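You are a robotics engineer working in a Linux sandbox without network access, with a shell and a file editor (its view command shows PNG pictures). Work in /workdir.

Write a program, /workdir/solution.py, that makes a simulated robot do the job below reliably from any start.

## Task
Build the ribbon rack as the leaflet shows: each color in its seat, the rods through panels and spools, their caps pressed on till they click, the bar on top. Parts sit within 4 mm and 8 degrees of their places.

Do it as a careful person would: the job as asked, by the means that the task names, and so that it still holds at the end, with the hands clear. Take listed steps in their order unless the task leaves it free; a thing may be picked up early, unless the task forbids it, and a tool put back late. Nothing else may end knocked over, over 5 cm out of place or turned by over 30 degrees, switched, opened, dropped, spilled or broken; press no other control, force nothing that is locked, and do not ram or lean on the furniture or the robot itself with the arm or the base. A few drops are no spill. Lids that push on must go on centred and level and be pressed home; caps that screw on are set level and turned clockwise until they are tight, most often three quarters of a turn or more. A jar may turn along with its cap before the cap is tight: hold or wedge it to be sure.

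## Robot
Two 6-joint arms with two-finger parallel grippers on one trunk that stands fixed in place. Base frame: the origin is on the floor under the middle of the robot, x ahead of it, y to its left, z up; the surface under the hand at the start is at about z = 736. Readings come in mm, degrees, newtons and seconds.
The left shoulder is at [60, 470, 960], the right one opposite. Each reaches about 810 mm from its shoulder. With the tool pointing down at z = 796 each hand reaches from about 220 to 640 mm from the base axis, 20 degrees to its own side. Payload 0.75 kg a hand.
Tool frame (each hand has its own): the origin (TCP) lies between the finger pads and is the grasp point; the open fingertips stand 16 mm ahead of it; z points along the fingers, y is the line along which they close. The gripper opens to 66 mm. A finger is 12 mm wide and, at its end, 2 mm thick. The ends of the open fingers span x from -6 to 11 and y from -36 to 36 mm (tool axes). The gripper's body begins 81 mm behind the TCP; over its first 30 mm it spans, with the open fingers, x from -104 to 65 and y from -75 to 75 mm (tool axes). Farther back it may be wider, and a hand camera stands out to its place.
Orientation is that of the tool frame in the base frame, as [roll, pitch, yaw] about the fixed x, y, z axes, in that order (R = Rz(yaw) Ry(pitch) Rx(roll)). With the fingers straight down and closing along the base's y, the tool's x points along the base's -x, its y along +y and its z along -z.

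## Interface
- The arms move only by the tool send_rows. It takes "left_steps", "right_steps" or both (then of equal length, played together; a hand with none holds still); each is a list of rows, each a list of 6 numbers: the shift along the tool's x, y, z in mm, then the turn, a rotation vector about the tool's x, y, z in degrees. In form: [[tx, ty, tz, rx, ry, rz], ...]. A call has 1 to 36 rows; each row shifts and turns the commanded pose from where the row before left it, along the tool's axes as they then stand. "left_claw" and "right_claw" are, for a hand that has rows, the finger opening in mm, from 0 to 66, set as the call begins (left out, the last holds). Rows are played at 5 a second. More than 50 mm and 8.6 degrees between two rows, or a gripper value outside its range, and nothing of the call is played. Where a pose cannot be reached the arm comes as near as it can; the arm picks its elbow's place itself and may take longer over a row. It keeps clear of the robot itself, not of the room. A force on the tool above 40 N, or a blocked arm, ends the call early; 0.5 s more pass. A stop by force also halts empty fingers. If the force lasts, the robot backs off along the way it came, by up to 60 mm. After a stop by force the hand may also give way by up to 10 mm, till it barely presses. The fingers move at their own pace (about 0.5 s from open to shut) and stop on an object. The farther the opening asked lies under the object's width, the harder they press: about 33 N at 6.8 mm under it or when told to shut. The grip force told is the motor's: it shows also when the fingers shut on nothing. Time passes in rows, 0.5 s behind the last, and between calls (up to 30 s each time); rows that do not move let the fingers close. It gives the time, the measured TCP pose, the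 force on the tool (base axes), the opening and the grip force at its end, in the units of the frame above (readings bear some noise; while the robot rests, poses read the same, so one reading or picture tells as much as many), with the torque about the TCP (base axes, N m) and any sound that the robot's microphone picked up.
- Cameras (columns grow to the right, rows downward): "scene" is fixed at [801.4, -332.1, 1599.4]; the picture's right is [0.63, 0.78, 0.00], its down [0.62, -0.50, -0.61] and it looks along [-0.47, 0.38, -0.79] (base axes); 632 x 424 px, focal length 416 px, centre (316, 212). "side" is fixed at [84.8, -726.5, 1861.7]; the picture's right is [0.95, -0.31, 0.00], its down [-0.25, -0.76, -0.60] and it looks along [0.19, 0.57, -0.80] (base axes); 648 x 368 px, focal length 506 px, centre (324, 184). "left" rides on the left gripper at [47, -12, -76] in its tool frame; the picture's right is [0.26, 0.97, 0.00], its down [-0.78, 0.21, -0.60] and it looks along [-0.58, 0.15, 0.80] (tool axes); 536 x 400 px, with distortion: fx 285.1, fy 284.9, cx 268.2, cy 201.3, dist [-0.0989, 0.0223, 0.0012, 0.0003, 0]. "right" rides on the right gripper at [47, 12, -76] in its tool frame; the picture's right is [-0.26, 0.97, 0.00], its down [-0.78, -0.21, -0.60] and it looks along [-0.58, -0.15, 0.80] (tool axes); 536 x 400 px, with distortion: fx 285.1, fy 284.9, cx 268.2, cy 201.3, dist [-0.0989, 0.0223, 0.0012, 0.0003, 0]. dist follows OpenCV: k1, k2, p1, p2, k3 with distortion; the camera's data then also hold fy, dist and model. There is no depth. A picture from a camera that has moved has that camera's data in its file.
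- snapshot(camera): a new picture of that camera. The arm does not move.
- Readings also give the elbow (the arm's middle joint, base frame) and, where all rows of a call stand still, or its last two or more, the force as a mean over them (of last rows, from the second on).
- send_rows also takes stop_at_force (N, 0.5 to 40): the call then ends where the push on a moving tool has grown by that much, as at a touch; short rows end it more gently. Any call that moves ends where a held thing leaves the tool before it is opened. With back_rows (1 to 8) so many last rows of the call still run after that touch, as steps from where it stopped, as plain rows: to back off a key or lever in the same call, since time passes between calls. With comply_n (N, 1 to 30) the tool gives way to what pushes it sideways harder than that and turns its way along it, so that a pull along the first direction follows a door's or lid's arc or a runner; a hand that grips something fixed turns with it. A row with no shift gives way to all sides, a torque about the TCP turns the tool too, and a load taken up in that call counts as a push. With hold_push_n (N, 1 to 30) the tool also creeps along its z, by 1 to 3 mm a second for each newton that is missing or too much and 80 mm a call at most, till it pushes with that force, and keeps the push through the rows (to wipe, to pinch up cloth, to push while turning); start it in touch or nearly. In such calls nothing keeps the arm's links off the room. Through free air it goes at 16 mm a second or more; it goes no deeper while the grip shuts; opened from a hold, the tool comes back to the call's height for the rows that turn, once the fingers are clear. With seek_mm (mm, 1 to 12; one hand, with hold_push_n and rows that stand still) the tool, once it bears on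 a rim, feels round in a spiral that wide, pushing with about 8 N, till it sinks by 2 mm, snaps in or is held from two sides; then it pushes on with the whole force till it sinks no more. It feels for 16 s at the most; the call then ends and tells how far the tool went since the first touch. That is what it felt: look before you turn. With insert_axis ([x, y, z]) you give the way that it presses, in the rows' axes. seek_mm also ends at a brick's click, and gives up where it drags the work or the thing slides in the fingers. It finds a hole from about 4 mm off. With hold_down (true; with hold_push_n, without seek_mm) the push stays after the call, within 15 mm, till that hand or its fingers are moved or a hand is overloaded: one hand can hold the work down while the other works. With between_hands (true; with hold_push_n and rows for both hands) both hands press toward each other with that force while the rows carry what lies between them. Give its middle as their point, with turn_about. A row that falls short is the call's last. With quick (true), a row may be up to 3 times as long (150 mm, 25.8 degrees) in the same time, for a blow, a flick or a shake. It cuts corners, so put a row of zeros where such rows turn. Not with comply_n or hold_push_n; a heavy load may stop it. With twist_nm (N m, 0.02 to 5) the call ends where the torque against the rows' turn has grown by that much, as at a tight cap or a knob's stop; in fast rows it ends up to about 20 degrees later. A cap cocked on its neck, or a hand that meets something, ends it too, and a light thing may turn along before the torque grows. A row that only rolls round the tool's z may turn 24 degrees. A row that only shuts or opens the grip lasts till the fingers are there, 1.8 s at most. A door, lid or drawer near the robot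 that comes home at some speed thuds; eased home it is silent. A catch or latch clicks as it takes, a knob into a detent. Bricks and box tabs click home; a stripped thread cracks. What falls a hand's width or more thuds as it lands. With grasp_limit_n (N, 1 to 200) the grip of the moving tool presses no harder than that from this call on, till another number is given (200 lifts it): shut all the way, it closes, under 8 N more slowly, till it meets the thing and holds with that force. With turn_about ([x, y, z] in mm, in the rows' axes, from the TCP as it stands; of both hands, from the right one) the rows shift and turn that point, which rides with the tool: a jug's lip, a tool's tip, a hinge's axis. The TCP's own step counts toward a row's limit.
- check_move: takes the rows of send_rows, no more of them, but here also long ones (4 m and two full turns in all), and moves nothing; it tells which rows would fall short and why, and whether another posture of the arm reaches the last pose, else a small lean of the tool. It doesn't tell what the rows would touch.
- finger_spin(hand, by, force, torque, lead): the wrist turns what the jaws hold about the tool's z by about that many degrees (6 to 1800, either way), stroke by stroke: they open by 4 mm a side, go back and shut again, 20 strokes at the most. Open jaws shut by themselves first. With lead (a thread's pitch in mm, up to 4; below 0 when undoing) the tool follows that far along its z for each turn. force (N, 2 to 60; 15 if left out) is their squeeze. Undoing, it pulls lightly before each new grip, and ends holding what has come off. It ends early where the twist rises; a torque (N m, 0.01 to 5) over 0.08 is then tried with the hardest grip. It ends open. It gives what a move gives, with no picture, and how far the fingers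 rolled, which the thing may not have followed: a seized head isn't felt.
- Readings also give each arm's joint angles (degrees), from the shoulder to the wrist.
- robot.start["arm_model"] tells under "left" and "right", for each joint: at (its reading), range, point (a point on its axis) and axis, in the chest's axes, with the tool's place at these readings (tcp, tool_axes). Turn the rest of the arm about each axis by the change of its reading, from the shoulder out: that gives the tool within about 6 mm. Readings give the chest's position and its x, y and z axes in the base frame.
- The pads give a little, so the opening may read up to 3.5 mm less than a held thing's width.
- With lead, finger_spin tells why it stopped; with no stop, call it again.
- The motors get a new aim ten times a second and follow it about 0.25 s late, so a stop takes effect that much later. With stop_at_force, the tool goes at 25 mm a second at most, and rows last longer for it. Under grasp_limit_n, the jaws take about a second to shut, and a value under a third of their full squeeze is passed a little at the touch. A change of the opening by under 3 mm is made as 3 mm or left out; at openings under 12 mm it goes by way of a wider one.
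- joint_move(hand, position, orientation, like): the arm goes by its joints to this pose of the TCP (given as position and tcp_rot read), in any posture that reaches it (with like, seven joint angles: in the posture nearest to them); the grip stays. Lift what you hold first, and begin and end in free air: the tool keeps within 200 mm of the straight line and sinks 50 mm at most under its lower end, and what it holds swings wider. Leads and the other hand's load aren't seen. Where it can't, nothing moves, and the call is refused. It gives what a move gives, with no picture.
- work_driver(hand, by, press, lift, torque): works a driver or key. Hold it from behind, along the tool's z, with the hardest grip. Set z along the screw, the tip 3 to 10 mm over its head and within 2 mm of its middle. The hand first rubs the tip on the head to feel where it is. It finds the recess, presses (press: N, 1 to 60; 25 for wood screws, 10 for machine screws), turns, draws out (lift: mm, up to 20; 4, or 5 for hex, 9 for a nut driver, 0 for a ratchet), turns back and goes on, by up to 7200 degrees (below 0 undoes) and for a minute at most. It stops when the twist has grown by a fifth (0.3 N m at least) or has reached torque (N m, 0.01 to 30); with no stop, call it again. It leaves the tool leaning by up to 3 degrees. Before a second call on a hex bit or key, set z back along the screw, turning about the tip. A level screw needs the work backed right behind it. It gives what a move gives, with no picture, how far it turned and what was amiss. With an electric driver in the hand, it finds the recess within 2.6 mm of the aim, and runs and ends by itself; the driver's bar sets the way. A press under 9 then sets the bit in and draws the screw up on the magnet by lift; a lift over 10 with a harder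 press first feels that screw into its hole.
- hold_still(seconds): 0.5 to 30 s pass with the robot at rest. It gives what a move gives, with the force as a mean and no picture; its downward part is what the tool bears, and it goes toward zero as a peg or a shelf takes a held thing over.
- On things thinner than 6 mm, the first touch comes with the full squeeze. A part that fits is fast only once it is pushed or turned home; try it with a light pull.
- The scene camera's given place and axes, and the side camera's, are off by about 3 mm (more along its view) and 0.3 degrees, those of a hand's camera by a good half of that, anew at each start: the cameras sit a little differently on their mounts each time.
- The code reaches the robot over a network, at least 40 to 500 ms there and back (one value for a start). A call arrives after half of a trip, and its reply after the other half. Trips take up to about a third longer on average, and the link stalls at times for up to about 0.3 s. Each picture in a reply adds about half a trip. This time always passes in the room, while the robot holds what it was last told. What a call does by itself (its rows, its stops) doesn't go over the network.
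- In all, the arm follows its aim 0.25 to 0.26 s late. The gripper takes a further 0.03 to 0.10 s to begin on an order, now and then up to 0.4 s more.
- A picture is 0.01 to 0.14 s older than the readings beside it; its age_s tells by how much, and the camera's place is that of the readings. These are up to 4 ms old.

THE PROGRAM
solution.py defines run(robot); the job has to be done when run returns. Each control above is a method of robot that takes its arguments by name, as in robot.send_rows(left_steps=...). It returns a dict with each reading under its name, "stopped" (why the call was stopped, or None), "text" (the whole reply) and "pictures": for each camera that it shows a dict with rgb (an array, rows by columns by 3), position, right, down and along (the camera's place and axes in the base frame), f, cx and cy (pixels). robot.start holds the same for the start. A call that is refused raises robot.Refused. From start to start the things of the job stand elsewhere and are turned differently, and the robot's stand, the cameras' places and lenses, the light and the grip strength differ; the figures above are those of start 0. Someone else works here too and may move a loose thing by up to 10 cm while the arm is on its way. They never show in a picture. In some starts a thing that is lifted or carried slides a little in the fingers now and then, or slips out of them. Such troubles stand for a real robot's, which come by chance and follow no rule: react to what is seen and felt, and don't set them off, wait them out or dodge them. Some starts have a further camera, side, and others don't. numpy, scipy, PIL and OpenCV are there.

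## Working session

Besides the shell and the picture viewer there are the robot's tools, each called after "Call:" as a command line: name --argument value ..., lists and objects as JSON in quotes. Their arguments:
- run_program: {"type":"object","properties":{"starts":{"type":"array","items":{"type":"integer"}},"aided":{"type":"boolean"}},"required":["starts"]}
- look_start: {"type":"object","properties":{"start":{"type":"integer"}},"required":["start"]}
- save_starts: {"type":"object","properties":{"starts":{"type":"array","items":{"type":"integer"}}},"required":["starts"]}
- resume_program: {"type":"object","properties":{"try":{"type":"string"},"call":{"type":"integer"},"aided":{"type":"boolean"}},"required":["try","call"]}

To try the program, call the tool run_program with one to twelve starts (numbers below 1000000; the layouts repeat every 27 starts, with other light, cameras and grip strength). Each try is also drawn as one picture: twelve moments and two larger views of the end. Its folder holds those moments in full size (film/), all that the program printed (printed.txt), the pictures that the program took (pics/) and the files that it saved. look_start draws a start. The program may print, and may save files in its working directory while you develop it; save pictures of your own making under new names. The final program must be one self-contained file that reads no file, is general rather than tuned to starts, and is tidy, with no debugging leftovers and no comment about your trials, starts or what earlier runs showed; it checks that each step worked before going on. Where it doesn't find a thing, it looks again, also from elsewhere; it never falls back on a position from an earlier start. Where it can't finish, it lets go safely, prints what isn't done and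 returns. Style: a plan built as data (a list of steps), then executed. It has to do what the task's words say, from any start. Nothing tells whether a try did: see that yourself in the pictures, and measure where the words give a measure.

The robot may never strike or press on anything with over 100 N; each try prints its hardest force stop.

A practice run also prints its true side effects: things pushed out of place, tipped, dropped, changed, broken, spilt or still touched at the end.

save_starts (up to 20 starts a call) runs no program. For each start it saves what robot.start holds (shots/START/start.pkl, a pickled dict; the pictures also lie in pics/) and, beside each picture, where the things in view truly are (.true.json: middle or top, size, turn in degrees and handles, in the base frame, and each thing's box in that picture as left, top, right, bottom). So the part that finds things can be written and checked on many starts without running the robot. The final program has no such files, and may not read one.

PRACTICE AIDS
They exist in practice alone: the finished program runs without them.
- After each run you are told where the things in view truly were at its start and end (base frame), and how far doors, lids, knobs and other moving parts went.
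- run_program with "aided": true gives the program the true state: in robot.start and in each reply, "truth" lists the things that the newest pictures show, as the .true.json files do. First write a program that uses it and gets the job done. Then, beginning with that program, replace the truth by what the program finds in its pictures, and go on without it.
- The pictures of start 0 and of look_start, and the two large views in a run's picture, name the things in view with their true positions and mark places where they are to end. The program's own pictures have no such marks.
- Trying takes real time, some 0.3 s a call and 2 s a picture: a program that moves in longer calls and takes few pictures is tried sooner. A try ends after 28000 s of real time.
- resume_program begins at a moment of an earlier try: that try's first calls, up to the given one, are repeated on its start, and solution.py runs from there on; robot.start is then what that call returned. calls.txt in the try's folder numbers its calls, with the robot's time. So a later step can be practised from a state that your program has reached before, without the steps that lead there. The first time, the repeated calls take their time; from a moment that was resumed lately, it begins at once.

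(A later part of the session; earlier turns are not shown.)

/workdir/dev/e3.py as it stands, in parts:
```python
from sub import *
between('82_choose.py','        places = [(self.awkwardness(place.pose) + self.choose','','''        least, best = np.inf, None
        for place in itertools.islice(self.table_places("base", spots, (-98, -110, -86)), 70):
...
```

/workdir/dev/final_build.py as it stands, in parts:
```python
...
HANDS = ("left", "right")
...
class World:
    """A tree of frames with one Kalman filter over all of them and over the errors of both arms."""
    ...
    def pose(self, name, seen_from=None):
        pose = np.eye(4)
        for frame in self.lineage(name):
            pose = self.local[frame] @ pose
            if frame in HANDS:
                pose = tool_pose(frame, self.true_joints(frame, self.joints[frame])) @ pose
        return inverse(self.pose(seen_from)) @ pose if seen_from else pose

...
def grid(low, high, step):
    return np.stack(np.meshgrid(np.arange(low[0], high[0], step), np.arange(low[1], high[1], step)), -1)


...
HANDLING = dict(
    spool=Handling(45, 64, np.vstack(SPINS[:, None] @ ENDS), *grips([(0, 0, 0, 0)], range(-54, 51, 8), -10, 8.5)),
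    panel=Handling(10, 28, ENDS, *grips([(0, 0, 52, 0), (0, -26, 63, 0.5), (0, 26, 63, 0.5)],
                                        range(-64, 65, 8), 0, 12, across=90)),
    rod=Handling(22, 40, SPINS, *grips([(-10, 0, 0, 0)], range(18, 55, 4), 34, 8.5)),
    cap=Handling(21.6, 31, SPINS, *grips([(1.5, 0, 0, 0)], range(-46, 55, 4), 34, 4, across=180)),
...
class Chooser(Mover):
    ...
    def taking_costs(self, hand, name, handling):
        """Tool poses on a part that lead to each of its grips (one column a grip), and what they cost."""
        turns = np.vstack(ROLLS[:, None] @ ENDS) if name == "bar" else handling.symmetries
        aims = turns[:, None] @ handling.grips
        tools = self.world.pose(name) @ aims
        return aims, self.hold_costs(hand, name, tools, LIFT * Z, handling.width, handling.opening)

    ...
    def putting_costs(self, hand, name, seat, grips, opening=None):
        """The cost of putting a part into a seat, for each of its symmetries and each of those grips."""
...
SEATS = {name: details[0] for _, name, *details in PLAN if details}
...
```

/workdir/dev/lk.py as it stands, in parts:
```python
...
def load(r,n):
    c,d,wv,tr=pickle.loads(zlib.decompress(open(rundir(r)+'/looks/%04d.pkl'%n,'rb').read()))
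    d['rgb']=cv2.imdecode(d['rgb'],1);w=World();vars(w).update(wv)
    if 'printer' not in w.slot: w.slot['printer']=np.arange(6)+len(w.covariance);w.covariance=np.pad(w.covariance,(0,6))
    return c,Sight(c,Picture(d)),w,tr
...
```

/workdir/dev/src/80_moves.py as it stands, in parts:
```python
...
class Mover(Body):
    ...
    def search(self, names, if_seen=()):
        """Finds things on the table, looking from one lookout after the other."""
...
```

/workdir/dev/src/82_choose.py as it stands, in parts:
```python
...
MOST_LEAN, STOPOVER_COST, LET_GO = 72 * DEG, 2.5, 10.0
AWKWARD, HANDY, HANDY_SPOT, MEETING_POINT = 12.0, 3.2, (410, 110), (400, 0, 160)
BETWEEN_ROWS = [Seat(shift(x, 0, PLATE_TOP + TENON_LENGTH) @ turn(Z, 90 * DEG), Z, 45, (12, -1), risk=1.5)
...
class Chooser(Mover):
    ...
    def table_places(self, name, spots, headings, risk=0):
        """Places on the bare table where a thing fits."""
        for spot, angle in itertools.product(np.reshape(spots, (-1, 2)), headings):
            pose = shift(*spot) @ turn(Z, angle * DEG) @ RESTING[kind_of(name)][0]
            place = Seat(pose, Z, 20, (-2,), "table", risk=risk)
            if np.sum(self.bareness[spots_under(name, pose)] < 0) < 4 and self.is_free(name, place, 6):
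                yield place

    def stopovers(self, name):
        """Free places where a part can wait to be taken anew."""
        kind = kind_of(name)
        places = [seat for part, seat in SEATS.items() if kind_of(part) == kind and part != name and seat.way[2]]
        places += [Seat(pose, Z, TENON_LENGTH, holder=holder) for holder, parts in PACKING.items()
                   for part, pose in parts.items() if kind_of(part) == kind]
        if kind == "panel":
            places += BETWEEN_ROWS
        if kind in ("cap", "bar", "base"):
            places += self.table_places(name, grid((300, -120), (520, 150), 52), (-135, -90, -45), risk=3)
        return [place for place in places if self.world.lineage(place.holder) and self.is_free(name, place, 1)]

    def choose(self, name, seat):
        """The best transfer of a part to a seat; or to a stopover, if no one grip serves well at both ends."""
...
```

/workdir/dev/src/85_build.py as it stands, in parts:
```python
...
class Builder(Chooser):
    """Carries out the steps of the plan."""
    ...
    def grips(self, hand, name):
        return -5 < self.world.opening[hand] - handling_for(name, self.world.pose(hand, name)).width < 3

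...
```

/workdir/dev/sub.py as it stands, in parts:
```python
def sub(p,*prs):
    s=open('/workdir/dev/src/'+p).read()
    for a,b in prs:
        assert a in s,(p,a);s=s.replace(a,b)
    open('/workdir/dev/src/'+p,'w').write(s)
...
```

```bash
cd /workdir/runs && ls 047_start73 | head -40; cat ../dev/wrap.py; for r in 03[5-9]* 04[0-8]*; do f=$r/log.txt; [ -f $f ] || continue; if grep -q "grasp bar" $f; then echo "$r $(grep choice $f | tail -1 | cut -c1-90) caught=$(grep -c 'CAUGHT bar' $f) trouble=$(grep -c 'TROUBLE the bar' $f)"; fi; done | tail -70
```

```text
calls.txt
ck00.pkl
ck01.pkl
ck02.pkl
ck03.pkl
ck04.pkl
ck05.pkl
ck06.pkl
ck07.pkl
ck08.pkl
ck09.pkl
ck10.pkl
ck11.pkl
ck12.pkl
ck13.pkl
ck14.pkl
ck15.pkl
ck16.pkl
ck17.pkl
film
film.png
log.txt
looks
pics
printed.txt
solution.py


# ======================= development wrapper =======================
import pickle, time, os, json, traceback, zlib
np.set_printoptions(precision=2, suppress=True, linewidth=220)
class _Proxy:
    def __init__(s, robot): s.r = robot; s.n = 0; s.start = robot.start; s.Refused = robot.Refused; s.truth = robot.start.get('truth')
    def __getattr__(s, k):
        f = getattr(s.r, k)
        def g(**a):
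            s.n += 1; out = f(**a)
            if out.get('truth'): s.truth = out['truth']
            if k == 'snapshot': s.pic = out['pictures'][a['camera']]
            else:
                extra = {x: out[x] for x in out if 'sound' in x or 'heard' in x}
                if out['stopped'] or extra or 'reach' in out['text']: note('REPLY', out['stopped'], extra, [l for l in out['text'].split('\n') if not l.startswith(('left', 'right', 'chest', 't:', 'truth'))])
            return out
        return g
_LOG = open('log.txt', 'w'); _P = [None]; _T0 = time.time()
def note(*a):
    f = lambda x: ('%.2f' % x) if isinstance(x, (float, np.floating)) else '(' + ' '.join(map(f, x)) + ')' if isinstance(x, tuple) else str(x)
    print('[%d]' % (_P[0].n if _P[0] else 0), *map(f, a), file=_LOG, flush=True)
_snap = Body.snapshot
def _snapshot(self, camera):
    s = _snap(self, camera); os.makedirs('looks', exist_ok=True)
    d = dict(self.robot.pic); d['rgb'] = cv2.imencode('.png', np.asarray(d['rgb']))[1]
    open('looks/%04d.pkl' % self.robot.n, 'wb').write(zlib.compress(pickle.dumps((camera, d, vars(self.world), self.robot.truth)), 1))
    return s
Body.snapshot = _snapshot
_follow = Body.follow
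def _f(self, hand, waypoints, pace, *a, **k):
    for n in self.world.things(hand):
        if pace == FAST and n in DROPS:
            path = paced(hand, [self.world.joints[hand], *waypoints], 3); _follow(self, hand, list(path[:2 + int(len(path) * DROPS.pop(n) * (0.6 + 0.8 * (self.reply['t'] * 1.37 % 1)))]), pace)
            note('DROP', n, self.world.pose(n)[:3, 3]); self.set_claw(hand, self.world.opening[hand] + 8); self.set_claw(hand, 0); raise Trouble('dropped for a test')
    q0 = self.world.joints[hand]; r = _follow(self, hand, waypoints, pace, *a, **k); q = self.world.joints[hand]
    note('  mv', hand[0], self.world.pose(hand)[:3, 3].round(1), 'dq', (waypoints[-1] - q0) / DEG, 'short', (waypoints[-1] - q) / DEG, 'F', self.reply[hand + '_ft_force'], 'w', self.world.opening[hand])
    return r
Body.follow = _f
def run(robot):
    P = _P[0] = _Proxy(robot); first = 0
    if RESUME:
        first, P.n, w, d, rest = pickle.load(open(RESUME, 'rb'))
        b = Builder.__new__(Builder); vars(b).update(rest); b.robot = P; b.world = World(); vars(b.world).update(w); b.drives = {}
        for h in HANDS: b.drives[h] = Drive.__new__(Drive); vars(b.drives[h]).update(d[h])
        b._read(robot.start)
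    else: b = Builder(P)
    i = -1
    try:
        for i, (action, *details) in enumerate(PLAN):
            if i < first or i in SKIP: continue
            pickle.dump((i, P.n, vars(b.world), {h: vars(b.drives[h]) for h in HANDS}, {k: v for k, v in vars(b).items() if k not in ('robot', 'world', 'drives', 'reply')}), open('ck%02d.pkl' % i, 'wb'))
            if i > LAST: break
            note('STEP', i, action, details[:1], 'real %.0f' % (time.time() - _T0), 't', b.reply['t'])
            try: b.carry_out(action, *details)
            except Trouble as e:
                if not GO_ON: raise
                note('FAILED', e); print('FAILED', e); b.world.put(details[0], 'table', shift(0, 2000), SEATED)
        else:
            pickle.dump((i + 1, P.n, vars(b.world), {h: vars(b.drives[h]) for h in HANDS}, {k: v for k, v in vars(b).items() if k not in ('robot', 'world', 'drives', 'reply')}), open('ck%02d.pkl' % (i + 1), 'wb'))
    except Exception:
        note(traceback.format_exc()); print('step', i, traceback.format_exc().strip().split('\n')[-1][:200])
    if LAST > 50:
        try: b.stand_clear()
        except Exception: note(traceback.format_exc()); print('stand_clear failed')
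    note('END real %.0f' % (time.time() - _T0))
WEAK = []
_pt = Builder.press_together
def _p(self, cap, *a):
    global PRESSES
    keep = PRESSES
    if cap in WEAK: PRESSES = PRESSES[:3]; WEAK.remove(cap)
    try: _pt(self, cap, *a)
    finally: PRESSES = keep
Builder.press_together = _p
035_start63 [493] choice 5.44 left base [ 0.   0.  79.6] lean 24.00 caught=0 trouble=0
041_start51 [559] choice 0.51 left base [ 0.   0.  79.6] lean 8.00 caught=0 trouble=0
042_start55 [725] choice 6.28 right base [ 0.   0.  79.6] lean 24.00 caught=0 trouble=3
043_start57 [498] choice 0.43 left base [ 0.   0.  79.6] lean 8.00 caught=2 trouble=0
044_start52 [483] choice 2.14 right base [ 0.   0.  79.6] lean 16.00 caught=0 trouble=3
045_start52 [537] choice 0.51 left base [ 0.   0.  79.6] lean 32.43 caught=0 trouble=0
046_start56 [644] choice 4.05 right base [ 0.   0.  79.6] lean 24.00 caught=0 trouble=0
047_start64 [444] choice 6.31 left base [ 0.   0.  79.6] lean 32.00 caught=0 trouble=0
047_start65 [484] choice 1.77 left base [ 0.   0.  79.6] lean 24.00 caught=0 trouble=0
047_start66 [452] choice 2.25 right base [ 0.   0.  79.6] lean 16.00 caught=0 trouble=0
047_start67 [436] choice 1.13 left base [ 0.   0.  79.6] lean 24.00 caught=1 trouble=0
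047_start68 [480] choice 0.36 left base [ 0.   0.  79.6] lean 16.00 caught=1 trouble=0
047_start69 [453] choice 0.72 left base [ 0.   0.  79.6] lean 16.00 caught=0 trouble=0
047_start70 [562] choice 0.77 left base [ 0.   0.  79.6] lean 16.00 caught=0 trouble=0
047_start71 [494] choice 1.13 left base [ 0.   0.  79.6] lean 16.00 caught=0 trouble=0
047_start72 [437] choice 6.01 right base [ 0.   0.  79.6] lean 40.00 caught=0 trouble=0
047_start73 [764] choice 1.58 left base [ 0.   0.  79.6] lean 41.59 caught=32 trouble=8
047_start74 [527] choice 0.23 right base [ 0.   0.  79.6] lean 22.08 caught=8 trouble=1
047_start75 [515] choice 0.75 left base [ 0.   0.  79.6] lean 16.00 caught=0 trouble=0
048_start73 [691] choice 1.34 left base [ 0.   0.  79.6] lean 24.00 caught=10 trouble=5
```

```bash
cd /workdir/runs && ls -d *start19 *start46 *start100 2>/dev/null; for r in *start19 *start46; do f=$r/log.txt; [ -f $f ] || continue; if grep -q "grasp bar" $f; then echo "$r $(grep choice $f | tail -1 | cut -c1-90) caught=$(grep -c 'CAUGHT bar' $f) trouble=$(grep -c 'TROUBLE the bar' $f)"; fi; done; ls -d 05*; for r in 050* 051*; do echo $r; grep -E "choice|CAUGHT|TROUBLE|stage|watch|grasp|in hand" $r/log.txt | cut -c1-150 | head -40; done
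```

```text
025_start19
031_start46
025_start19 [483] choice 4.84 right base [ 0.   0.  79.6] lean 32.00 caught=0 trouble=0
031_start46 [509] choice 1.11 left base [ 0.   0.  79.6] lean 24.00 caught=0 trouble=0
052_start105
052_start117
052_start118
052_start119
052_start120
052_start121
052_start122
052_start123
052_start124
052_start125
052_start126
052_start127
050*
051*grep: 050*/log.txt: No such file or directory
grep: 051*/log.txt: No such file or directory
```

```bash
cd /workdir/runs && grep -E "choice|CAUGHT|TROUBLE|stage|watch|grasp|in hand|align" 048_start73/log.txt | cut -c1-150 | head -90; cat ../dev/src/70_drive.py ../dev/src/75_body.py
```

```text
[492] choice 4.10 right base [ 0.   0.  79.6] lean 40.00
[498]   align [0.77 0.17 0.84] [-0.77 -0.17  0.84]
[499] grasp bar 11.00 32.90
[501] in hand [-0.1  -0.3  -0.73  0.08 -0.11 -0.23]
[502] watch [ 75  35 160] 0.23
[509]   align [0.07 0.7  0.77] [ 0.07 -0.66 -0.58]
[510]   align [1.32 1.58 0.94] [ 1.32  1.49 -0.74]
[511]   align [0.41 0.16 0.17] [ 0.41 -0.13  0.11]
[514]  stage 8 [-1.64  0.48 10.88] [ 0.32  1.07 -0.75]
[517]  stage -0.50 [-3.39  1.18  9.81] [ 0.58  1.83 -0.29]
[517] CAUGHT bar 9.81 [-3.39  1.18  9.81] [-0.75  0.59  0.  ]
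[521]  stage 8 [-1.37  0.09  7.86] [-0.14  2.23 -0.41]
[524]  stage -0.50 [-1.5   1.05  5.68] [ 0.35  3.11 -0.76]
[524] CAUGHT bar 5.68 [-1.5   1.05  5.68] [-1.35  1.    0.  ]
[531]  stage -0.50 [-4.46 -0.37  5.39] [ 0.25  2.69 -0.43]
[531] CAUGHT bar 5.39 [-4.46 -0.37  5.39] [-1.83  0.61  0.  ]
[538]  stage -0.50 [-3.95 -0.58  5.13] [ 0.03  2.49 -0.13]
[538] CAUGHT bar 5.13 [-3.95 -0.58  5.13] [-2.21  0.2   0.  ]
[546] TROUBLE the bar has slid in the fingers
[552] choice 1.46 left base [ 0.   0.  79.6] lean 24.00
[555] TROUBLE the bar is not where it was
[567] choice 1.17 left base [ 0.   0.  79.6] lean 32.00
[573]   align [0.26 0.06 0.34] [-0.26 -0.06  0.34]
[574] grasp bar 11.20 32.80
[576] in hand [ 0.04 -1.24  0.81  0.11  4.3  -2.11]
[577] watch [ 75  35 190] 0.51
[581] TROUBLE the bar has slid in the fingers
[584] choice 0.83 left base [ 0.   0.  79.6] lean 44.56
[585] watch [ 60  35 160] 0.33
[592]   align [0.26 0.99 0.63] [-0.26  0.72  0.59]
[593]   align [0.26 0.46 0.49] [-0.26  0.4   0.48]
[596]  stage 8 [ 3.22  1.47 13.42] [-0.31 -4.92  0.53]
[596] CAUGHT bar 13.42 [ 3.22  1.47 13.42] [0.75 0.73 0.  ]
[601]   align [0.37 2.59 1.89] [-0.37 -2.36 -1.74]
[602]   align [0.05 1.18 1.21] [-0.05 -0.77 -0.87]
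[603]   align [1.21 0.48 0.06] [ 1.21 -0.28  0.05]
[604]   align [0.09 1.18 0.27] [-0.09 -1.05 -0.16]
[605]   align [0.54 0.15 0.09] [ 0.54 -0.02  0.05]
[608]  stage 8 [ 0.68 -1.02  9.51] [ 0.19 -1.17  0.02]
[612] TROUBLE the bar has slid in the fingers
[615] choice 0.57 left base [ 0.   0.  79.6] lean 37.35
[616] watch [ 75  35 190] 0.51
[623]   align [2.11 2.59 1.55] [-2.11  2.27  1.18]
[624]   align [1.35 0.92 1.35] [-1.35  0.74  1.07]
[625]   align [0.22 1.35 1.26] [-0.22  1.26  1.13]
[626]   align [0.8  0.7  1.52] [-0.8  -0.64  1.34]
[629]  stage 8 [ 3.85  1.92 22.97] [ 0.85 -0.51 -0.69]
[629] CAUGHT bar 22.97 [ 3.85  1.92 22.97] [0.75 0.75 0.  ]
[634]   align [1.39 0.4  0.41] [ 1.39 -0.05  0.28]
[635]   align [0.99 0.77 0.46] [-0.99 -0.76  0.4 ]
[636]   align [0.88 0.42 0.2 ] [ 0.88 -0.15  0.16]
[639]  stage 8 [ 5.14  0.63 22.35] [ 0.89 -1.03  0.04]
[639] CAUGHT bar 22.35 [ 5.14  0.63 22.35] [1.35 0.91 0.  ]
[644]   align [0.02 0.5  0.11] [ 0.02  0.27 -0.07]
[647]  stage 8 [ 4.31  0.8  22.03] [ 0.86 -1.06  0.12]
[647] CAUGHT bar 22.03 [ 4.31  0.8  22.03] [1.83 1.13 0.  ]
[652]   align [0.27 0.56 0.15] [-0.27  0.39  0.01]
[655]  stage 8 [ 0.27  1.58 18.96] [ 0.65  0.25 -0.82]
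[655] CAUGHT bar 18.96 [ 0.27  1.58 18.96] [1.6  1.65 0.  ]
[660]   align [0.63 1.91 0.18] [0.63 1.56 0.09]
[661]   align [0.09 0.26 0.55] [ 0.09 -0.17  0.5 ]
[664]  stage 8 [ 1.8   0.14 21.2 ] [ 0.45 -1.06 -0.04]
[664] CAUGHT bar 21.20 [ 1.8   0.14 21.2 ] [2.03 1.39 0.  ]
[669]   align [1.   1.72 1.29] [-1.   -1.45  1.29]
[670]   align [0.44 1.53 1.22] [ 0.44 -1.5   0.99]
[671]   align [0.45 1.25 0.16] [-0.45 -1.21 -0.03]
[672]   align [0.12 0.27 0.89] [ 0.12  0.13 -0.84]
[676] TROUBLE the bar has slid in the fingers
[679] choice 10.40 left table [ 300. -120.    0.] lean 47.44
[684]   align [0.34 1.27 0.23] [-0.34  1.12  0.13]
[685]   align [0.06 0.14 1.52] [-0.06  0.07  1.33]
[687]  stage -2 [ 0.39 -2.24  2.45] [ 0.47  0.6  -0.48]
[691] choice 1.34 left base [ 0.   0.  79.6] lean 24.00
[697]   align [0.22 0.36 0.34] [ 0.22  0.36 -0.34]
[698] grasp bar 10.80 32.90
[700] in hand [ 0.09 -0.03  1.27  3.79  1.5   0.4 ]
[701] watch [ 90  45 130] 0.51
[708]   align [1.02 1.23 0.5 ] [ 1.02 -1.05  0.23]
[709]   align [0.56 0.5  0.17] [-0.56 -0.35  0.02]
[712]  stage 8 [-0.58 -0.35  7.44] [-0.09 -0.04 -0.29]
[715]  stage -0.50 [-0.43 -0.01  0.35] [-0.33  0.09 -0.15]
# ---------------------------------------------------------------------------------------------------
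# Driving the soft joints

GIVE = np.array([0.68, 0.25, 0.25, 1.1, 0.5, 3.0]) * DEG  # per N m
SAG = np.array([0, 0.17, 0.15, 1.4, 0.85, 0]) * DEG  # per N m of the arm's own weight
FRICTION = np.array([0.28, 0.34, 0.43, 0.13, 0.12, 0.3]) * DEG  # lead that a joint needs to move
FRICTION_BY_LOAD = np.array([0, 0.06, 0, 0, 0, 0]) * DEG
LEAST_TURN = np.array([0.05, 0.04, 0.05, 0.1, 0.08, 0.15]) * DEG
AIM_SCATTER = play(0.4, 0.12)  # by which the robot misses a commanded pose, anew with each move
ROW_SHIFT, ROW_TURN, MOST_ROWS = 48.0, 8.3 * DEG, 36
STILL = [0.0] * 6


class Drive:
    """Turns wanted joint readings into rows, and learns by how much a command has to lead each joint."""

    def __init__(self, hand, joints):
        self.hand = hand
        self.leads = np.zeros(12)  # further leads: to one side, and to the side that a joint moves to
        self.covariance = np.diag(np.repeat([0.12 * DEG, 0.08 * DEG], 6) ** 2)
        self.lose_track(joints)

    def _command_for(self, joints, torques=0.0):
        weight = gravity_torques(self.hand, joints)
        friction = FRICTION + FRICTION_BY_LOAD * np.abs(weight) + self.leads[6:]
        return tool_pose(self.hand, joints - SAG * weight + self.leads[:6] + self.way * friction + GIVE * torques)

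    def lose_track(self, joints):
        """The robot has set the commanded pose itself, so it can only be guessed."""
        self.way, self.aim, self.turned_at = np.zeros(6), joints, joints
        self.command, self.exact = self._command_for(joints), False

    def rows(self, start, path, torques=0.0):
        """Rows along a path of joint readings. The first one only takes up the joints' friction."""
        torques = np.broadcast_to(torques, (len(path) + 1, 6))
        ahead = path[min(1, len(path) - 1)] - start
        self.way = np.where(np.abs(ahead) > LEAST_TURN, 0.75 * np.sign(ahead), 0.4 * np.sign(self.way))
        self.aim = self.turned_at = start
        rows = self._rows_to(self._command_for(start, torques[0]))
        for joints, load in zip(path, torques[1:]):
            side = np.sign(joints - self.aim)
            way = np.where(np.abs(joints - self.aim) > LEAST_TURN, side, self.way)
            self.turned_at = np.where(way == self.way, self.turned_at, self.aim)
            self.way, self.aim = way, np.where(way == side, joints, self.aim)
            rows += self._rows_to(self._command_for(self.aim, load))
        return rows

    def _rows_to(self, pose):
        distance, angle = gap_between(self.command, pose)
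        rows = []
        for left in range(int(max(distance / ROW_SHIFT, angle / ROW_TURN)) + 1, 0, -1):
            step = step_between(self.command, pose) / left
            rows.append(np.r_[step[:3].round(1), (step[3:] / DEG).round(2)].tolist())
            self.command = self.command @ from_step(rows[-1] * play(1, 1))
        return rows

    def learn(self, start, reached):
        """After a move through free air: corrects the leads by how far the driven joints fell short."""
        drift = min(1, 0.015 + np.linalg.norm(reached - start) / (60 * DEG))
        self.covariance += np.diag(np.repeat([0.15 * DEG, 0.05 * DEG], 6) ** 2) * drift
        root = np.linalg.pinv(joint_twists(self.hand, reached)) @ adjoint(tool_pose(self.hand, reached)) * AIM_SCATTER
        scatter = np.sum(root ** 2, 1)
        sticking = 2 * scatter ** 2 / (scatter + (self.aim - self.turned_at) ** 2)
        noise = root @ root.T + np.diag(sticking + (0.04 * DEG) ** 2)
        driven = np.abs(self.way) == 1
        slopes = np.c_[np.eye(6), np.diag(self.way)][driven]
        spread = self.covariance @ slopes.T
        gain = spread @ np.linalg.inv(slopes @ spread + noise[np.ix_(driven, driven)])
        self.leads = np.clip(self.leads + gain @ (self.aim - reached)[driven], -0.3 * DEG, 0.3 * DEG)
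        self.covariance -= gain @ spread.T


def paced(hand, waypoints, pace):
    """Joint angles along the waypoints, about pace mm apart, and closer together toward both ends."""
    poses = [tool_pose(hand, joints) for joints in waypoints]
    gaps = np.array([gap_between(a, b) for a, b in zip(poses, poses[1:])])
    lengths = np.c_[gaps * (1, 260), 200 * np.abs(np.diff(waypoints, axis=0))].max(1)
    marks = np.r_[0, np.cumsum(lengths / pace + 1e-9)]
    count = int(marks[-1] + min(2.5, marks[-1])) + 1
    strides = np.minimum(np.minimum(np.arange(1, count + 1) / 2, np.arange(count, 0, -1) ** 1.5 / 8), 1)
    at = np.cumsum(strides) * marks[-1] / strides.sum()
    return np.stack([np.interp(at, marks, angles) for angles in np.transpose(waypoints)], 1)


HELD_UP = 11.0  # how far short a hand never falls in free air
BASE_WEIGHT = 3.0  # the other parts are too light to matter


class Body:
    """The robot's arms and cameras, and the world that their readings keep up to date."""

    def __init__(self, robot):
        self.robot, self.world, self.clicked = robot, World(), False
        self.cameras = [camera for camera in CAMERAS if camera in robot.start["pictures"]]
        self.bareness = np.zeros(len(TABLE_SPOTS))  # above 0 where nothing unknown stands
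        self._read(robot.start)
        self.drives = {hand: Drive(hand, self.world.joints[hand]) for hand in HANDS}
        for camera in self.cameras:
            sight = Sight(camera, Picture(robot.start["pictures"][camera]))
            if camera in HANDS:
                mount = inverse(self.world.pose(camera)) @ sight.picture.told_pose
                self.world.put(sight.frame, camera, mount, play((1.8, 1.8, 2.6), 0.2))
                sight.fit(self.world, [camera])
            else:
                self.world.put(sight.frame, None, sight.picture.told_pose, play((3, 3, 6), 0.35))

    def _listen(self, reply):
        self.clicked |= any(sound in str(reply.get("heard")) for sound in ("snap", "click"))
        return reply

    def _read(self, reply):
        self.reply = self._listen(reply)
        for hand in HANDS:
            pose = shift(*reply[f"{hand}_position"])
            pose[:3, :3] = Rotation.from_euler("xyz", reply[f"{hand}_tcp_rot"], degrees=True).as_matrix()
            joints = np.delete(reply[f"{hand}_joint angles"], 2) * DEG
            slopes = (adjoint(inverse(pose)) @ joint_twists(hand, joints))[:3]
            joints += np.linalg.pinv(slopes) @ step_between(tool_pose(hand, joints), pose)[:3]
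            self.world.read_arm(hand, joints, reply[f"{hand}_gripper_width"])

    def snapshot(self, camera):
        return Sight(camera, Picture(self._listen(self.robot.snapshot(camera=camera))["pictures"][camera]))

    def send(self, rows, **claws):
        """Plays the rows of one hand or of both."""
        count = max(map(len, rows.values()))
        for first in range(0, count, MOST_ROWS):
            steps = {f"{hand}_steps": (own + [STILL] * (count - len(own)))[first:first + MOST_ROWS]
                     for hand, own in rows.items()}
            try:
                self._read(self.robot.send_rows(**steps, **{f"{hand}_claw": float(claws[hand]) for hand in claws}))
                fault = self.reply["stopped"] or ("out of reach" if "out of reach" in self.reply["text"] else None)
            except self.robot.Refused as refusal:
                fault = refusal
            if fault:
                for hand in rows:
                    self.drives[hand].lose_track(self.world.joints[hand])
                raise Trouble(f"a move was cut short: {fault}")

    def torques(self, hand, readings, force):
        """The joints' torques in N m by which the fingertips exert a force."""
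        joints = self.world.true_joints(hand, readings)
        moment = np.cross(apply(tool_pose(hand, joints), 10 * Z), force)
        return joint_twists(hand, joints).T @ np.r_[force, moment] / 1000

    def follow(self, hand, waypoints, pace, claw=None, touching=False):
        """Moves through joint readings."""
        drive, start = self.drives[hand], self.world.joints[hand]
        path, load = paced(hand, [start, *waypoints], pace), BASE_WEIGHT * Z * ("base" in self.world.things(hand))
        self.send({hand: drive.rows(start, path, [self.torques(hand, joints, load) for joints in (start, *path)])},
                  **({} if claw is None else {hand: claw}))
        began, aimed, ended = (tool_pose(hand, joints)[:3, 3]
                               for joints in (start, waypoints[-1], self.world.joints[hand]))
        if not touching and np.linalg.norm(aimed - ended) > HELD_UP:
            self.send({hand: drive.rows(self.world.joints[hand], [self.world.joints[hand]])})
            raise Trouble(f"something holds the {hand} hand up")
        if not touching or (np.linalg.norm(aimed - began) > 30 and (aimed - ended) @ unit(aimed - began) < 2):
            drive.learn(start, self.world.joints[hand])

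    def set_claw(self, hand, opening):
        self.send({hand: [STILL] * 4}, **{hand: opening})

    def regain_track(self, hand):
        """In free air: sets the commanded pose to a known one, from which rows can be reckoned."""
        drive = self.drives[hand]
        if not drive.exact:
            angles = Rotation.from_matrix(drive.command[:3, :3]).as_euler("xyz", degrees=True)
            with contextlib.suppress(self.robot.Refused):
                self._read(self.robot.joint_move(hand=hand, position=drive.command[:3, 3].tolist(),
                                                 orientation=angles.tolist(), like=self.reply[f"{hand}_joint angles"]))
                drive.exact = True
```

```bash
cd /workdir/dev && ls *.py | tr '\n' ' '; cat sub.py; ls ../runs/*/ck17.pkl | wc -l; sed -n 1,40p lib.py 2>/dev/null
```

```text
a5.py a6.py armfit.py ba.py e1.py e2.py e3.py e4.py e5.py e6.py e7.py e8.py e9.py edges.py f1.py f2.py f3.py f4.py f5.py final_build.py fing.py kin.py kp.py kp2.py lib.py lk.py meas0.py mkck.py o2.py o3.py o4.py o5.py o6.py old_choose_handover.py old_reach_handover.py old_skills.py ortho.py pm.py q1.py q2.py q2b.py q3.py q4.py q5.py q6.py q7.py q8.py q9.py sheet2.py snaps.py stands.py sub.py t_aw.py t_bar.py t_bare.py t_cal.py t_cap.py t_col.py t_colour.py t_dim.py t_entry.py t_fallen.py t_find.py t_find2.py t_fit.py t_h.py t_handy.py t_held.py t_hp.py t_hp2.py t_hp3.py t_judge.py t_knob.py t_knob2.py t_len.py t_len2.py t_len3.py t_len4.py t_lo.py t_mask.py t_p2.py t_plan.py t_rod.py t_s4.py t_sc.py t_search.py t_side.py t_slide.py t_sq.py t_top.py t_v.py t_v2.py t_ws.py util.py wrap.py x1.py x2.py x3.py x4.py x5.py x6.py x_common.py zm.py def sub(p,*prs):
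    s=open('/workdir/dev/src/'+p).read()
    for a,b in prs:
        assert a in s,(p,a);s=s.replace(a,b)
    open('/workdir/dev/src/'+p,'w').write(s)
def between(p,a,b,new):
    s=open('/workdir/dev/src/'+p).read();i=s.index(a);j=s.index(b,i) if b else len(s)
    open('/workdir/dev/src/'+p,'w').write(s[:i]+new+s[j:])
85
import glob,sys,time,re
for f in sorted(glob.glob('/workdir/dev/src/*.py')): exec(compile(open(f).read(),f,'exec'))
from util import *
np.set_printoptions(precision=2,suppress=True,linewidth=200)
def T_of(p,rpy):
    T=shift(*p);T[:3,:3]=Rotation.from_euler('xyz',rpy,degrees=True).as_matrix();return T
def kit_poses(T):
    g=lambda n:[t for t in T if n in t['name']]
    c=lambda t:np.array(t['centre'],float)
    b=g('base')[0];zt=b['centre'][2]-16
    mk=lambda xy,a:shift(xy[0],xy[1],0)@turn(Z,a)
    ang=lambda v:np.arctan2(v[1],v[0])
    out=dict(base=mk(c(b),b['yaw']*DEG))
    if g('bar'): out['bar']=mk(c(g('bar')[0]),g('bar')[0]['yaw']*DEG)
    for n,cs in (('first tray','teal yellow black red purple'),('second tray','green brown orange pink blue')):
        I=[i for i,k in enumerate(cs.split()) if g(k+' ribbon')]
        if len(I)>=2:
            C=np.array([c(g(cs.split()[i]+' ribbon')[0]) for i in I]);f=np.polyfit(np.array(I)-2,C,1);out[n]=mk(f[1],ang(f[0]))
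    if len(g('panel'))==2:
        ps=g('panel');a=ps[0]['yaw']*DEG;out['stand']=mk((c(ps[0])+c(ps[1]))/2,a)@shift(-25)
    if len(g('rod'))==2:
        rs=g('rod');out['cradle']=mk((c(rs[0])+c(rs[1]))/2,(rs[0]['yaw']+90)*DEG)@shift(-77)
    return zt,out
def start_world(st):
    w=World();S={}
    for h in HANDS:
        T=T_of(st[h+'_position'],st[h+'_tcp_rot']);w.read_arm(h,joints_for(h,T),st[h+'_gripper_width'])
    for c,d in st['pictures'].items():
        p=Picture(d);S[c]=Sight(c,p)
        if c in HANDS: w.put(c+' camera',c,inverse(w.pose(c))@p.told_pose,play((1.7,1.7,2.5),.2))
        else: w.put(c+' camera',None,p.told_pose,play((3,3,6),.35))
    return w,S
def true_world(s,w,sd=1):
    zt,K=kit_poses(truth(s));w.put('table',None,shift(z=zt),play((0,0,.4*sd),0))
    for n,T in K.items():
        w.put(n,'table',T,play((.6*sd,.6*sd,0),(0,0,.5*sd)))
        for p,L in PACKING[n].items(): w.put(p,n,L,play(.3,.3))
    return w
def draw(S,w,names=None,s=1.5,g=.7,flip=None):
    names=names or w.things()+[h for h in HANDS if S.frame.startswith(h)]
```

```bash
cd /workdir/dev && sed -n 40,80p lib.py; cat > t_barcost.py <<'E'
from lib import *
import pickle,os
def note(*a): pass
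import builtins; builtins.note=note
for f in sorted(glob.glob('/workdir/runs/*/ck17.pkl')):
    r=os.path.dirname(f)
    try:
        first,n,w,d,rest=pickle.load(open(f,'rb'))
        b=Builder.__new__(Builder);vars(b).update(rest);b.world=World();vars(b.world).update(w)
        if 'bar' not in b.world.parent: continue
        b.setbacks=0
        seat=SEATS['bar'];H=HANDLING['bar']
        out=[]
        for h in HANDS:
            aims,tk=b.taking_costs(h,'bar',H);pt=b.putting_costs(h,'bar',seat,H.grips)
            c=tk.min(0)+pt.min(0)+H.grip_costs;i=c.argmin()
            out.append('%s %5.2f (take %.1f put %.1f grip %.1f x %3.0f)'%(h[0],c[i],tk.min(0)[i],pt.min(0)[i],H.grip_costs[i],H.grips[i][0,3]))
        L=open(r+'/log.txt').read();L=L[L.index('STEP 17'):]
        ch=re.search(r'choice.*',L).group(0)
        print(os.path.basename(r),*out,'|',' '.join(ch.split()[1:4]),'caught',L.count('CAUGHT bar'),'tr',L.count('TROUBLE'),flush=True)
    except Exception as e: print(os.path.basename(r),'err',repr(e)[:50])
E
export OMP_NUM_THREADS=1 OPENBLAS_NUM_THREADS=1; timeout 550 python t_barcost.py > /tmp/o.txt 2>&1; grep -v err /tmp/o.txt | tail -80
```

```text
    names=names or w.things()+[h for h in HANDS if S.frame.startswith(h)]
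    o,mem,wt=S._outline(w,names)
    im=cv2.resize((255*(np.clip(S.picture.rgb,0,255)/255)**g).astype(np.uint8),None,fx=s,fy=s,interpolation=cv2.INTER_CUBIC)
    if len(mem):
        off,wo=o.search(4);m=(wo*np.exp(-.5*(off/.7)**2)).sum(1)
        for i,u in enumerate(o.pixels): cv2.circle(im,(int((u[0]+.5)*s),int((u[1]+.5)*s)),1 if s>1.7 else 0,(0,255,0) if m[i]>.2 else (255,0,255),-1)
    return im[::-1,::-1].copy() if S.frame[0] in 'lr' else im
def note(*a): print(*a)
023_start1 l  0.69 (take 0.4 put 0.1 grip 0.2 x -22) r   inf (take inf put inf grip 3.9 x -66) | 0.69 left base caught 0 tr 0
023_start11 l  1.88 (take 0.5 put 0.5 grip 0.9 x -50) r   inf (take inf put inf grip 3.9 x -66) | 1.88 left base caught 0 tr 0
023_start8 l 22.18 (take 21.1 put 0.3 grip 0.8 x -48) r 44.85 (take 1.0 put 42.3 grip 1.5 x  57) | 7.07 right table caught 0 tr 1
025_start10 l  6.36 (take 5.0 put 0.5 grip 0.9 x -50) r   inf (take inf put inf grip 3.9 x -66) | 6.36 left base caught 0 tr 0
025_start12 l   inf (take inf put inf grip 3.9 x -66) r  2.40 (take 1.3 put 0.3 grip 0.8 x -48) | 2.40 right base caught 0 tr 0
025_start13 l  1.09 (take 0.6 put 0.2 grip 0.2 x -25) r   inf (take inf put inf grip 3.9 x -66) | 1.09 left base caught 0 tr 0
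025_start16 l  0.43 (take 0.3 put 0.1 grip 0.0 x   1) r   inf (take inf put inf grip 3.9 x -66) | 0.43 left base caught 0 tr 0
025_start19 l   inf (take inf put inf grip 3.9 x -66) r  4.84 (take 0.7 put 3.2 grip 0.9 x -50) | 4.84 right base caught 0 tr 0
025_start24 l  0.34 (take 0.2 put 0.2 grip 0.0 x   3) r   inf (take inf put inf grip 3.9 x -66) | 0.34 left base caught 0 tr 0
025_start3 l  0.19 (take 0.1 put 0.1 grip 0.0 x   1) r   inf (take inf put inf grip 3.9 x -66) | 0.19 left base caught 0 tr 0
026_start14 l  0.37 (take 0.2 put 0.2 grip 0.0 x  -0) r   inf (take inf put inf grip 3.9 x -66) | 0.37 left base caught 0 tr 4
026_start15 l  0.72 (take 0.4 put 0.2 grip 0.2 x -23) r   inf (take inf put inf grip 3.9 x -66) | 0.72 left base caught 0 tr 4
026_start17 l  1.13 (take 0.3 put 0.2 grip 0.7 x -46) r   inf (take inf put inf grip 3.9 x -66) | 1.13 left base caught 0 tr 4
026_start18 l   inf (take inf put inf grip 3.9 x -66) r  2.21 (take 0.8 put 0.6 grip 0.8 x -48) | 2.21 right base caught 0 tr 4
026_start20 l 13.62 (take 12.2 put 0.5 grip 0.9 x -50) r  2.70 (take 1.8 put 0.2 grip 0.7 x -46) | 2.70 right base caught 0 tr 4
026_start25 l   inf (take inf put inf grip 3.9 x -66) r  2.08 (take 1.7 put 0.2 grip 0.2 x -23) | 2.08 right base caught 0 tr 4
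027_start14 l  0.36 (take 0.2 put 0.2 grip 0.0 x  -0) r   inf (take inf put inf grip 3.9 x -66) | 0.36 left base caught 0 tr 0
027_start15 l  0.72 (take 0.4 put 0.2 grip 0.2 x -23) r   inf (take inf put inf grip 3.9 x -66) | 0.72 left base caught 0 tr 0
027_start17 l  1.47 (take 0.6 put 0.2 grip 0.7 x -46) r   inf (take inf put inf grip 3.9 x -66) | 1.47 left base caught 0 tr 0
027_start18 l   inf (take inf put inf grip 3.9 x -66) r  6.62 (take 1.0 put 4.8 grip 0.9 x -50) | 6.62 right base caught 0 tr 0
027_start2 l   inf (take inf put inf grip 3.9 x -66) r  4.93 (take 1.3 put 2.4 grip 1.3 x  55) | 4.93 right base caught 0 tr 0
027_start20 l  6.97 (take 5.6 put 0.5 grip 0.9 x -50) r  2.53 (take 1.7 put 0.2 grip 0.7 x -46) | 2.53 right base caught 0 tr 0
027_start23 l  7.11 (take 3.0 put 3.1 grip 1.0 x -52) r   inf (take inf put inf grip 3.9 x -66) | 7.11 left base caught 0 tr 0
027_start25 l   inf (take inf put inf grip 3.9 x -66) r  2.16 (take 1.6 put 0.3 grip 0.2 x -23) | 2.16 right base caught 0 tr 0
027_start26 l   inf (take inf put inf grip 3.9 x -66) r   inf (take inf put inf grip 3.9 x -66) | 10.97 left table caught 0 tr 0
027_start4 l  1.29 (take 0.5 put 0.1 grip 0.7 x -46) r   inf (take inf put inf grip 3.9 x -66) | 1.29 left base caught 0 tr 0
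028_start22 l  1.22 (take 1.1 put 0.1 grip 0.0 x  -0) r   inf (take inf put inf grip 3.9 x -66) | 1.22 left base caught 0 tr 0
028_start31 l  1.30 (take 0.4 put 0.2 grip 0.8 x -48) r   inf (take inf put inf grip 3.9 x -66) | 1.30 left base caught 0 tr 0
028_start32 l  0.88 (take 0.4 put 0.3 grip 0.2 x -25) r   inf (take inf put inf grip 3.9 x -66) | 0.88 left base caught 0 tr 0
028_start33 l  0.18 (take 0.1 put 0.1 grip 0.0 x   1) r   inf (take inf put inf grip 3.9 x -66) | 0.18 left base caught 0 tr 0
028_start34 l  0.57 (take 0.3 put 0.1 grip 0.2 x -22) r   inf (take inf put inf grip 3.9 x -66) | 0.57 left base caught 0 tr 0
028_start35 l 25.67 (take 24.6 put 0.3 grip 0.8 x -48) r   inf (take inf put inf grip 3.9 x -66) | 7.18 right table caught 8 tr 8
028_start36 l 22.29 (take 21.2 put 0.3 grip 0.8 x -48) r   inf (take inf put inf grip 3.9 x -66) | 14.42 right table caught 1 tr 0
028_start37 l  6.35 (take 5.0 put 0.5 grip 0.9 x -50) r   inf (take inf put inf grip 3.9 x -66) | 6.35 left base caught 0 tr 0
028_start38 l  1.71 (take 0.7 put 0.3 grip 0.8 x -48) r   inf (take inf put inf grip 3.9 x -66) | 1.71 left base caught 0 tr 0
028_start42 l  0.21 (take 0.1 put 0.1 grip 0.0 x   3) r   inf (take inf put inf grip 3.9 x -66) | 0.21 left base caught 0 tr 0
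031_start29 l   inf (take inf put inf grip 3.9 x -66) r  5.04 (take 1.6 put 2.1 grip 1.3 x  55) | 5.04 right base caught 2 tr 0
031_start39 l   inf (take inf put inf grip 3.9 x -66) r  2.26 (take 1.2 put 0.3 grip 0.8 x -48) | 2.26 right base caught 0 tr 0
031_start40 l  1.35 (take 0.6 put 0.4 grip 0.3 x -27) r   inf (take inf put inf grip 3.9 x -66) | 1.35 left base caught 0 tr 0
031_start41 l  0.36 (take 0.2 put 0.2 grip 0.0 x  -0) r   inf (take inf put inf grip 3.9 x -66) | 0.36 left base caught 0 tr 0
031_start44 l  1.13 (take 0.3 put 0.2 grip 0.7 x -46) r   inf (take inf put inf grip 3.9 x -66) | 1.13 left base caught 1 tr 0
031_start45 l   inf (take inf put inf grip 3.9 x -66) r  6.11 (take 1.0 put 4.1 grip 1.0 x  34) | 6.11 right base caught 8 tr 8
031_start46 l   inf (take inf put inf grip 3.9 x -66) r  6.63 (take 1.0 put 5.2 grip 0.5 x -29) | 6.63 right table caught 0 tr 0
031_start47 l  8.44 (take 7.1 put 0.5 grip 0.9 x -50) r  2.77 (take 1.9 put 0.2 grip 0.7 x -46) | 2.77 right base caught 0 tr 0
031_start48 l  0.75 (take 0.4 put 0.3 grip 0.0 x  -0) r   inf (take inf put inf grip 3.9 x -66) | 0.75 left base caught 0 tr 0
031_start49 l  1.18 (take 1.0 put 0.1 grip 0.0 x  -0) r   inf (take inf put inf grip 3.9 x -66) | 1.18 left base caught 0 tr 0
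031_start84 l  0.21 (take 0.1 put 0.1 grip 0.0 x   1) r   inf (take inf put inf grip 3.9 x -66) | 0.21 left base caught 0 tr 0
032_start45 l   inf (take inf put inf grip 3.9 x -66) r  6.11 (take 1.0 put 4.1 grip 1.0 x  34) | 6.11 right base caught 0 tr 0
033_start35 l 25.67 (take 24.6 put 0.3 grip 0.8 x -48) r   inf (take inf put inf grip 3.9 x -66) | 7.18 right table caught 0 tr 0
034_start51 l  0.37 (take 0.3 put 0.1 grip 0.0 x   1) r   inf (take inf put inf grip 3.9 x -66) | 0.37 left base caught 1 tr 0
034_start52 l   inf (take inf put inf grip 3.9 x -66) r  2.14 (take 1.7 put 0.3 grip 0.2 x -23) | 2.14 right base caught 0 tr 0
034_start53 l   inf (take inf put inf grip 3.9 x -66) r   inf (take inf put inf grip 3.9 x -66) | 10.99 left table caught 0 tr 0
034_start55 l  0.74 (take 0.4 put 0.1 grip 0.2 x -22) r   inf (take inf put inf grip 3.9 x -66) | 0.74 left base caught 0 tr 0
034_start56 l   inf (take inf put inf grip 3.9 x -66) r  6.78 (take 2.9 put 2.9 grip 1.0 x -52) | 6.78 right base caught 0 tr 0
034_start57 l  0.27 (take 0.1 put 0.2 grip 0.0 x   3) r   inf (take inf put inf grip 3.9 x -66) | 0.27 left base caught 0 tr 0
034_start58 l  1.31 (take 0.4 put 0.2 grip 0.8 x -48) r   inf (take inf put inf grip 3.9 x -66) | 1.31 left base caught 0 tr 0
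034_start59 l  0.97 (take 0.5 put 0.3 grip 0.2 x -25) r   inf (take inf put inf grip 3.9 x -66) | 0.97 left base caught 0 tr 0
034_start60 l  0.18 (take 0.1 put 0.1 grip 0.0 x   1) r   inf (take inf put inf grip 3.9 x -66) | 0.18 left base caught 0 tr 0
034_start61 l  0.57 (take 0.3 put 0.1 grip 0.2 x -22) r   inf (take inf put inf grip 3.9 x -66) | 0.57 left base caught 0 tr 0
034_start62 l 22.13 (take 21.0 put 0.3 grip 0.8 x -48) r   inf (take inf put inf grip 3.9 x -66) | 7.15 right table caught 0 tr 0
035_start63 l  5.44 (take 4.4 put 0.3 grip 0.8 x -48) r   inf (take inf put inf grip 3.9 x -66) | 5.44 left base caught 0 tr 0
041_start51 l  0.37 (take 0.3 put 0.1 grip 0.0 x   1) r   inf (take inf put inf grip 3.9 x -66) | 0.37 left base caught 0 tr 1
042_start55 l  0.65 (take 0.4 put 0.1 grip 0.2 x -22) r   inf (take inf put inf grip 3.9 x -66) | 0.65 left base caught 0 tr 4
043_start57 l  0.27 (take 0.1 put 0.2 grip 0.0 x   3) r   inf (take inf put inf grip 3.9 x -66) | 0.27 left base caught 2 tr 1
044_start52 l   inf (take inf put inf grip 3.9 x -66) r  2.14 (take 1.7 put 0.3 grip 0.2 x -23) | 2.14 right base caught 0 tr 4
045_start52 l   inf (take inf put inf grip 3.9 x -66) r  2.14 (take 1.7 put 0.3 grip 0.2 x -23) | 2.14 right base caught 0 tr 1
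046_start56 l   inf (take inf put inf grip 3.9 x -66) r  4.05 (take 1.2 put 0.7 grip 2.2 x -82) | 4.05 right base caught 0 tr 0
047_start64 l  6.31 (take 5.0 put 0.5 grip 0.9 x -50) r   inf (take inf put inf grip 3.9 x -66) | 6.31 left base caught 0 tr 0
047_start65 l  1.77 (take 0.7 put 0.3 grip 0.8 x -48) r   inf (take inf put inf grip 3.9 x -66) | 1.77 left base caught 0 tr 0
047_start66 l   inf (take inf put inf grip 3.9 x -66) r  2.25 (take 1.4 put 0.2 grip 0.7 x -46) | 2.25 right base caught 0 tr 0
047_start67 l  1.13 (take 0.7 put 0.2 grip 0.2 x -25) r   inf (take inf put inf grip 3.9 x -66) | 1.13 left base caught 1 tr 0
047_start68 l  0.36 (take 0.2 put 0.2 grip 0.0 x  -0) r   inf (take inf put inf grip 3.9 x -66) | 0.36 left base caught 1 tr 0
047_start69 l  0.72 (take 0.4 put 0.2 grip 0.2 x -23) r   inf (take inf put inf grip 3.9 x -66) | 0.72 left base caught 0 tr 0
047_start70 l  0.77 (take 0.3 put 0.3 grip 0.2 x -23) r   inf (take inf put inf grip 3.9 x -66) | 0.77 left base caught 0 tr 0
047_start71 l  1.13 (take 0.3 put 0.1 grip 0.7 x -46) r   inf (take inf put inf grip 3.9 x -66) | 1.13 left base caught 0 tr 0
047_start72 l   inf (take inf put inf grip 3.9 x -66) r  6.01 (take 1.0 put 4.0 grip 1.0 x  34) | 6.01 right base caught 0 tr 0
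047_start73 l   inf (take inf put inf grip 3.9 x -66) r  4.10 (take 1.0 put 2.6 grip 0.5 x -29) | 4.10 right base caught 32 tr 8
047_start74 l  7.44 (take 6.1 put 0.5 grip 0.9 x -50) r  2.59 (take 1.7 put 0.2 grip 0.7 x -46) | 2.59 right base caught 8 tr 1
047_start75 l  0.75 (take 0.4 put 0.1 grip 0.2 x -23) r   inf (take inf put inf grip 3.9 x -66) | 0.75 left base caught 0 tr 0
048_start73 l   inf (take inf put inf grip 3.9 x -66) r  4.10 (take 1.0 put 2.6 grip 0.5 x -29) | 4.10 right base caught 10 tr 5
```

```bash
cd /workdir/dev && cp -r src src_bak13 && PYTHONPATH=. python - <<'E'
from sub import *
sub('82_choose.py',('''        if kind in ("cap", "bar", "base"):
            places += self.table_places(name, grid((300, -120), (520, 150), 52), (-135, -90, -45), risk=3)
''','''        if kind in TABLE_RISK:
            places += self.table_places(name, grid((300, -120), (520, 150), 52), (-135, -90, -45), TABLE_RISK[kind])
'''),('''AWKWARD, HANDY,''','''TABLE_RISK = dict(cap=3, base=3, bar=0)  # the kinds of parts that can wait on the bare table
AWKWARD, HANDY,'''))
E
cat > t_barcost2.py <<'E'
from lib import *
import pickle,os
def note(*a): pass
for r in sys.argv[1:]:
    r='/workdir/runs/'+r
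    first,n,w,d,rest=pickle.load(open(r+'/ck17.pkl','rb'))
    b=Builder.__new__(Builder);vars(b).update(rest);b.world=World();vars(b.world).update(w)
    b.setbacks=0
    try:
        t0=time.time();t=b.choose('bar',SEATS['bar'])
    except Exception as e: print(r,repr(e));continue
    L=open(r+'/log.txt').read();L=L[L.index('STEP 17'):]
    ch=re.search(r'choice.*',L).group(0)
    print(os.path.basename(r),'%.2f'%t.cost,t.hand,t.seat.holder,t.seat.pose[:2,3],t.grip[0,3].round(),'|',' '.join(ch.split()[1:4]),'caught',L.count('CAUGHT bar'),'%.1fs'%(time.time()-t0),flush=True)
E
export OMP_NUM_THREADS=1 OPENBLAS_NUM_THREADS=1; timeout 550 python t_barcost2.py 031_start29 031_start45 031_start46 031_start47 034_start53 034_start56 034_start62 035_start63 046_start56 047_start64 047_start66 047_start72 047_start73 047_start74 027_start23 025_start19 > /tmp/o.txt 2>&1; tail -30 /tmp/o.txt
```

```text
031_start29 5.04 right base [0. 0.] 55.0 | 5.04 right base caught 2 1.3s
031_start45 6.11 right base [0. 0.] 34.0 | 6.11 right base caught 8 0.3s
031_start46 3.63 right table [ 300. -120.] 3.0 | 6.63 right table caught 0 1.1s
031_start47 2.77 right base [0. 0.] -46.0 | 2.77 right base caught 0 0.6s
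034_start53 7.99 left table [352.  88.] -84.0 | 10.99 left table caught 0 0.8s
034_start56 6.78 right base [0. 0.] -52.0 | 6.78 right base caught 0 0.8s
034_start62 4.15 right table [352. -16.] -22.0 | 7.15 right table caught 0 0.8s
035_start63 5.44 left base [0. 0.] -48.0 | 5.44 left base caught 0 0.9s
046_start56 4.05 right base [0. 0.] -82.0 | 4.05 right base caught 0 0.7s
047_start64 6.31 left base [0. 0.] -50.0 | 6.31 left base caught 0 0.4s
047_start66 2.25 right base [0. 0.] -46.0 | 2.25 right base caught 0 0.1s
047_start72 6.01 right base [0. 0.] 34.0 | 6.01 right base caught 0 0.2s
047_start73 3.87 right table [404. -68.] 3.0 | 4.10 right base caught 32 1.2s
047_start74 2.59 right base [0. 0.] -46.0 | 2.59 right base caught 8 0.1s
027_start23 6.46 left table [300. -68.] -82.0 | 7.11 left base caught 0 1.0s
025_start19 3.75 right table [404. -68.] 3.0 | 4.84 right base caught 0 1.2s
```

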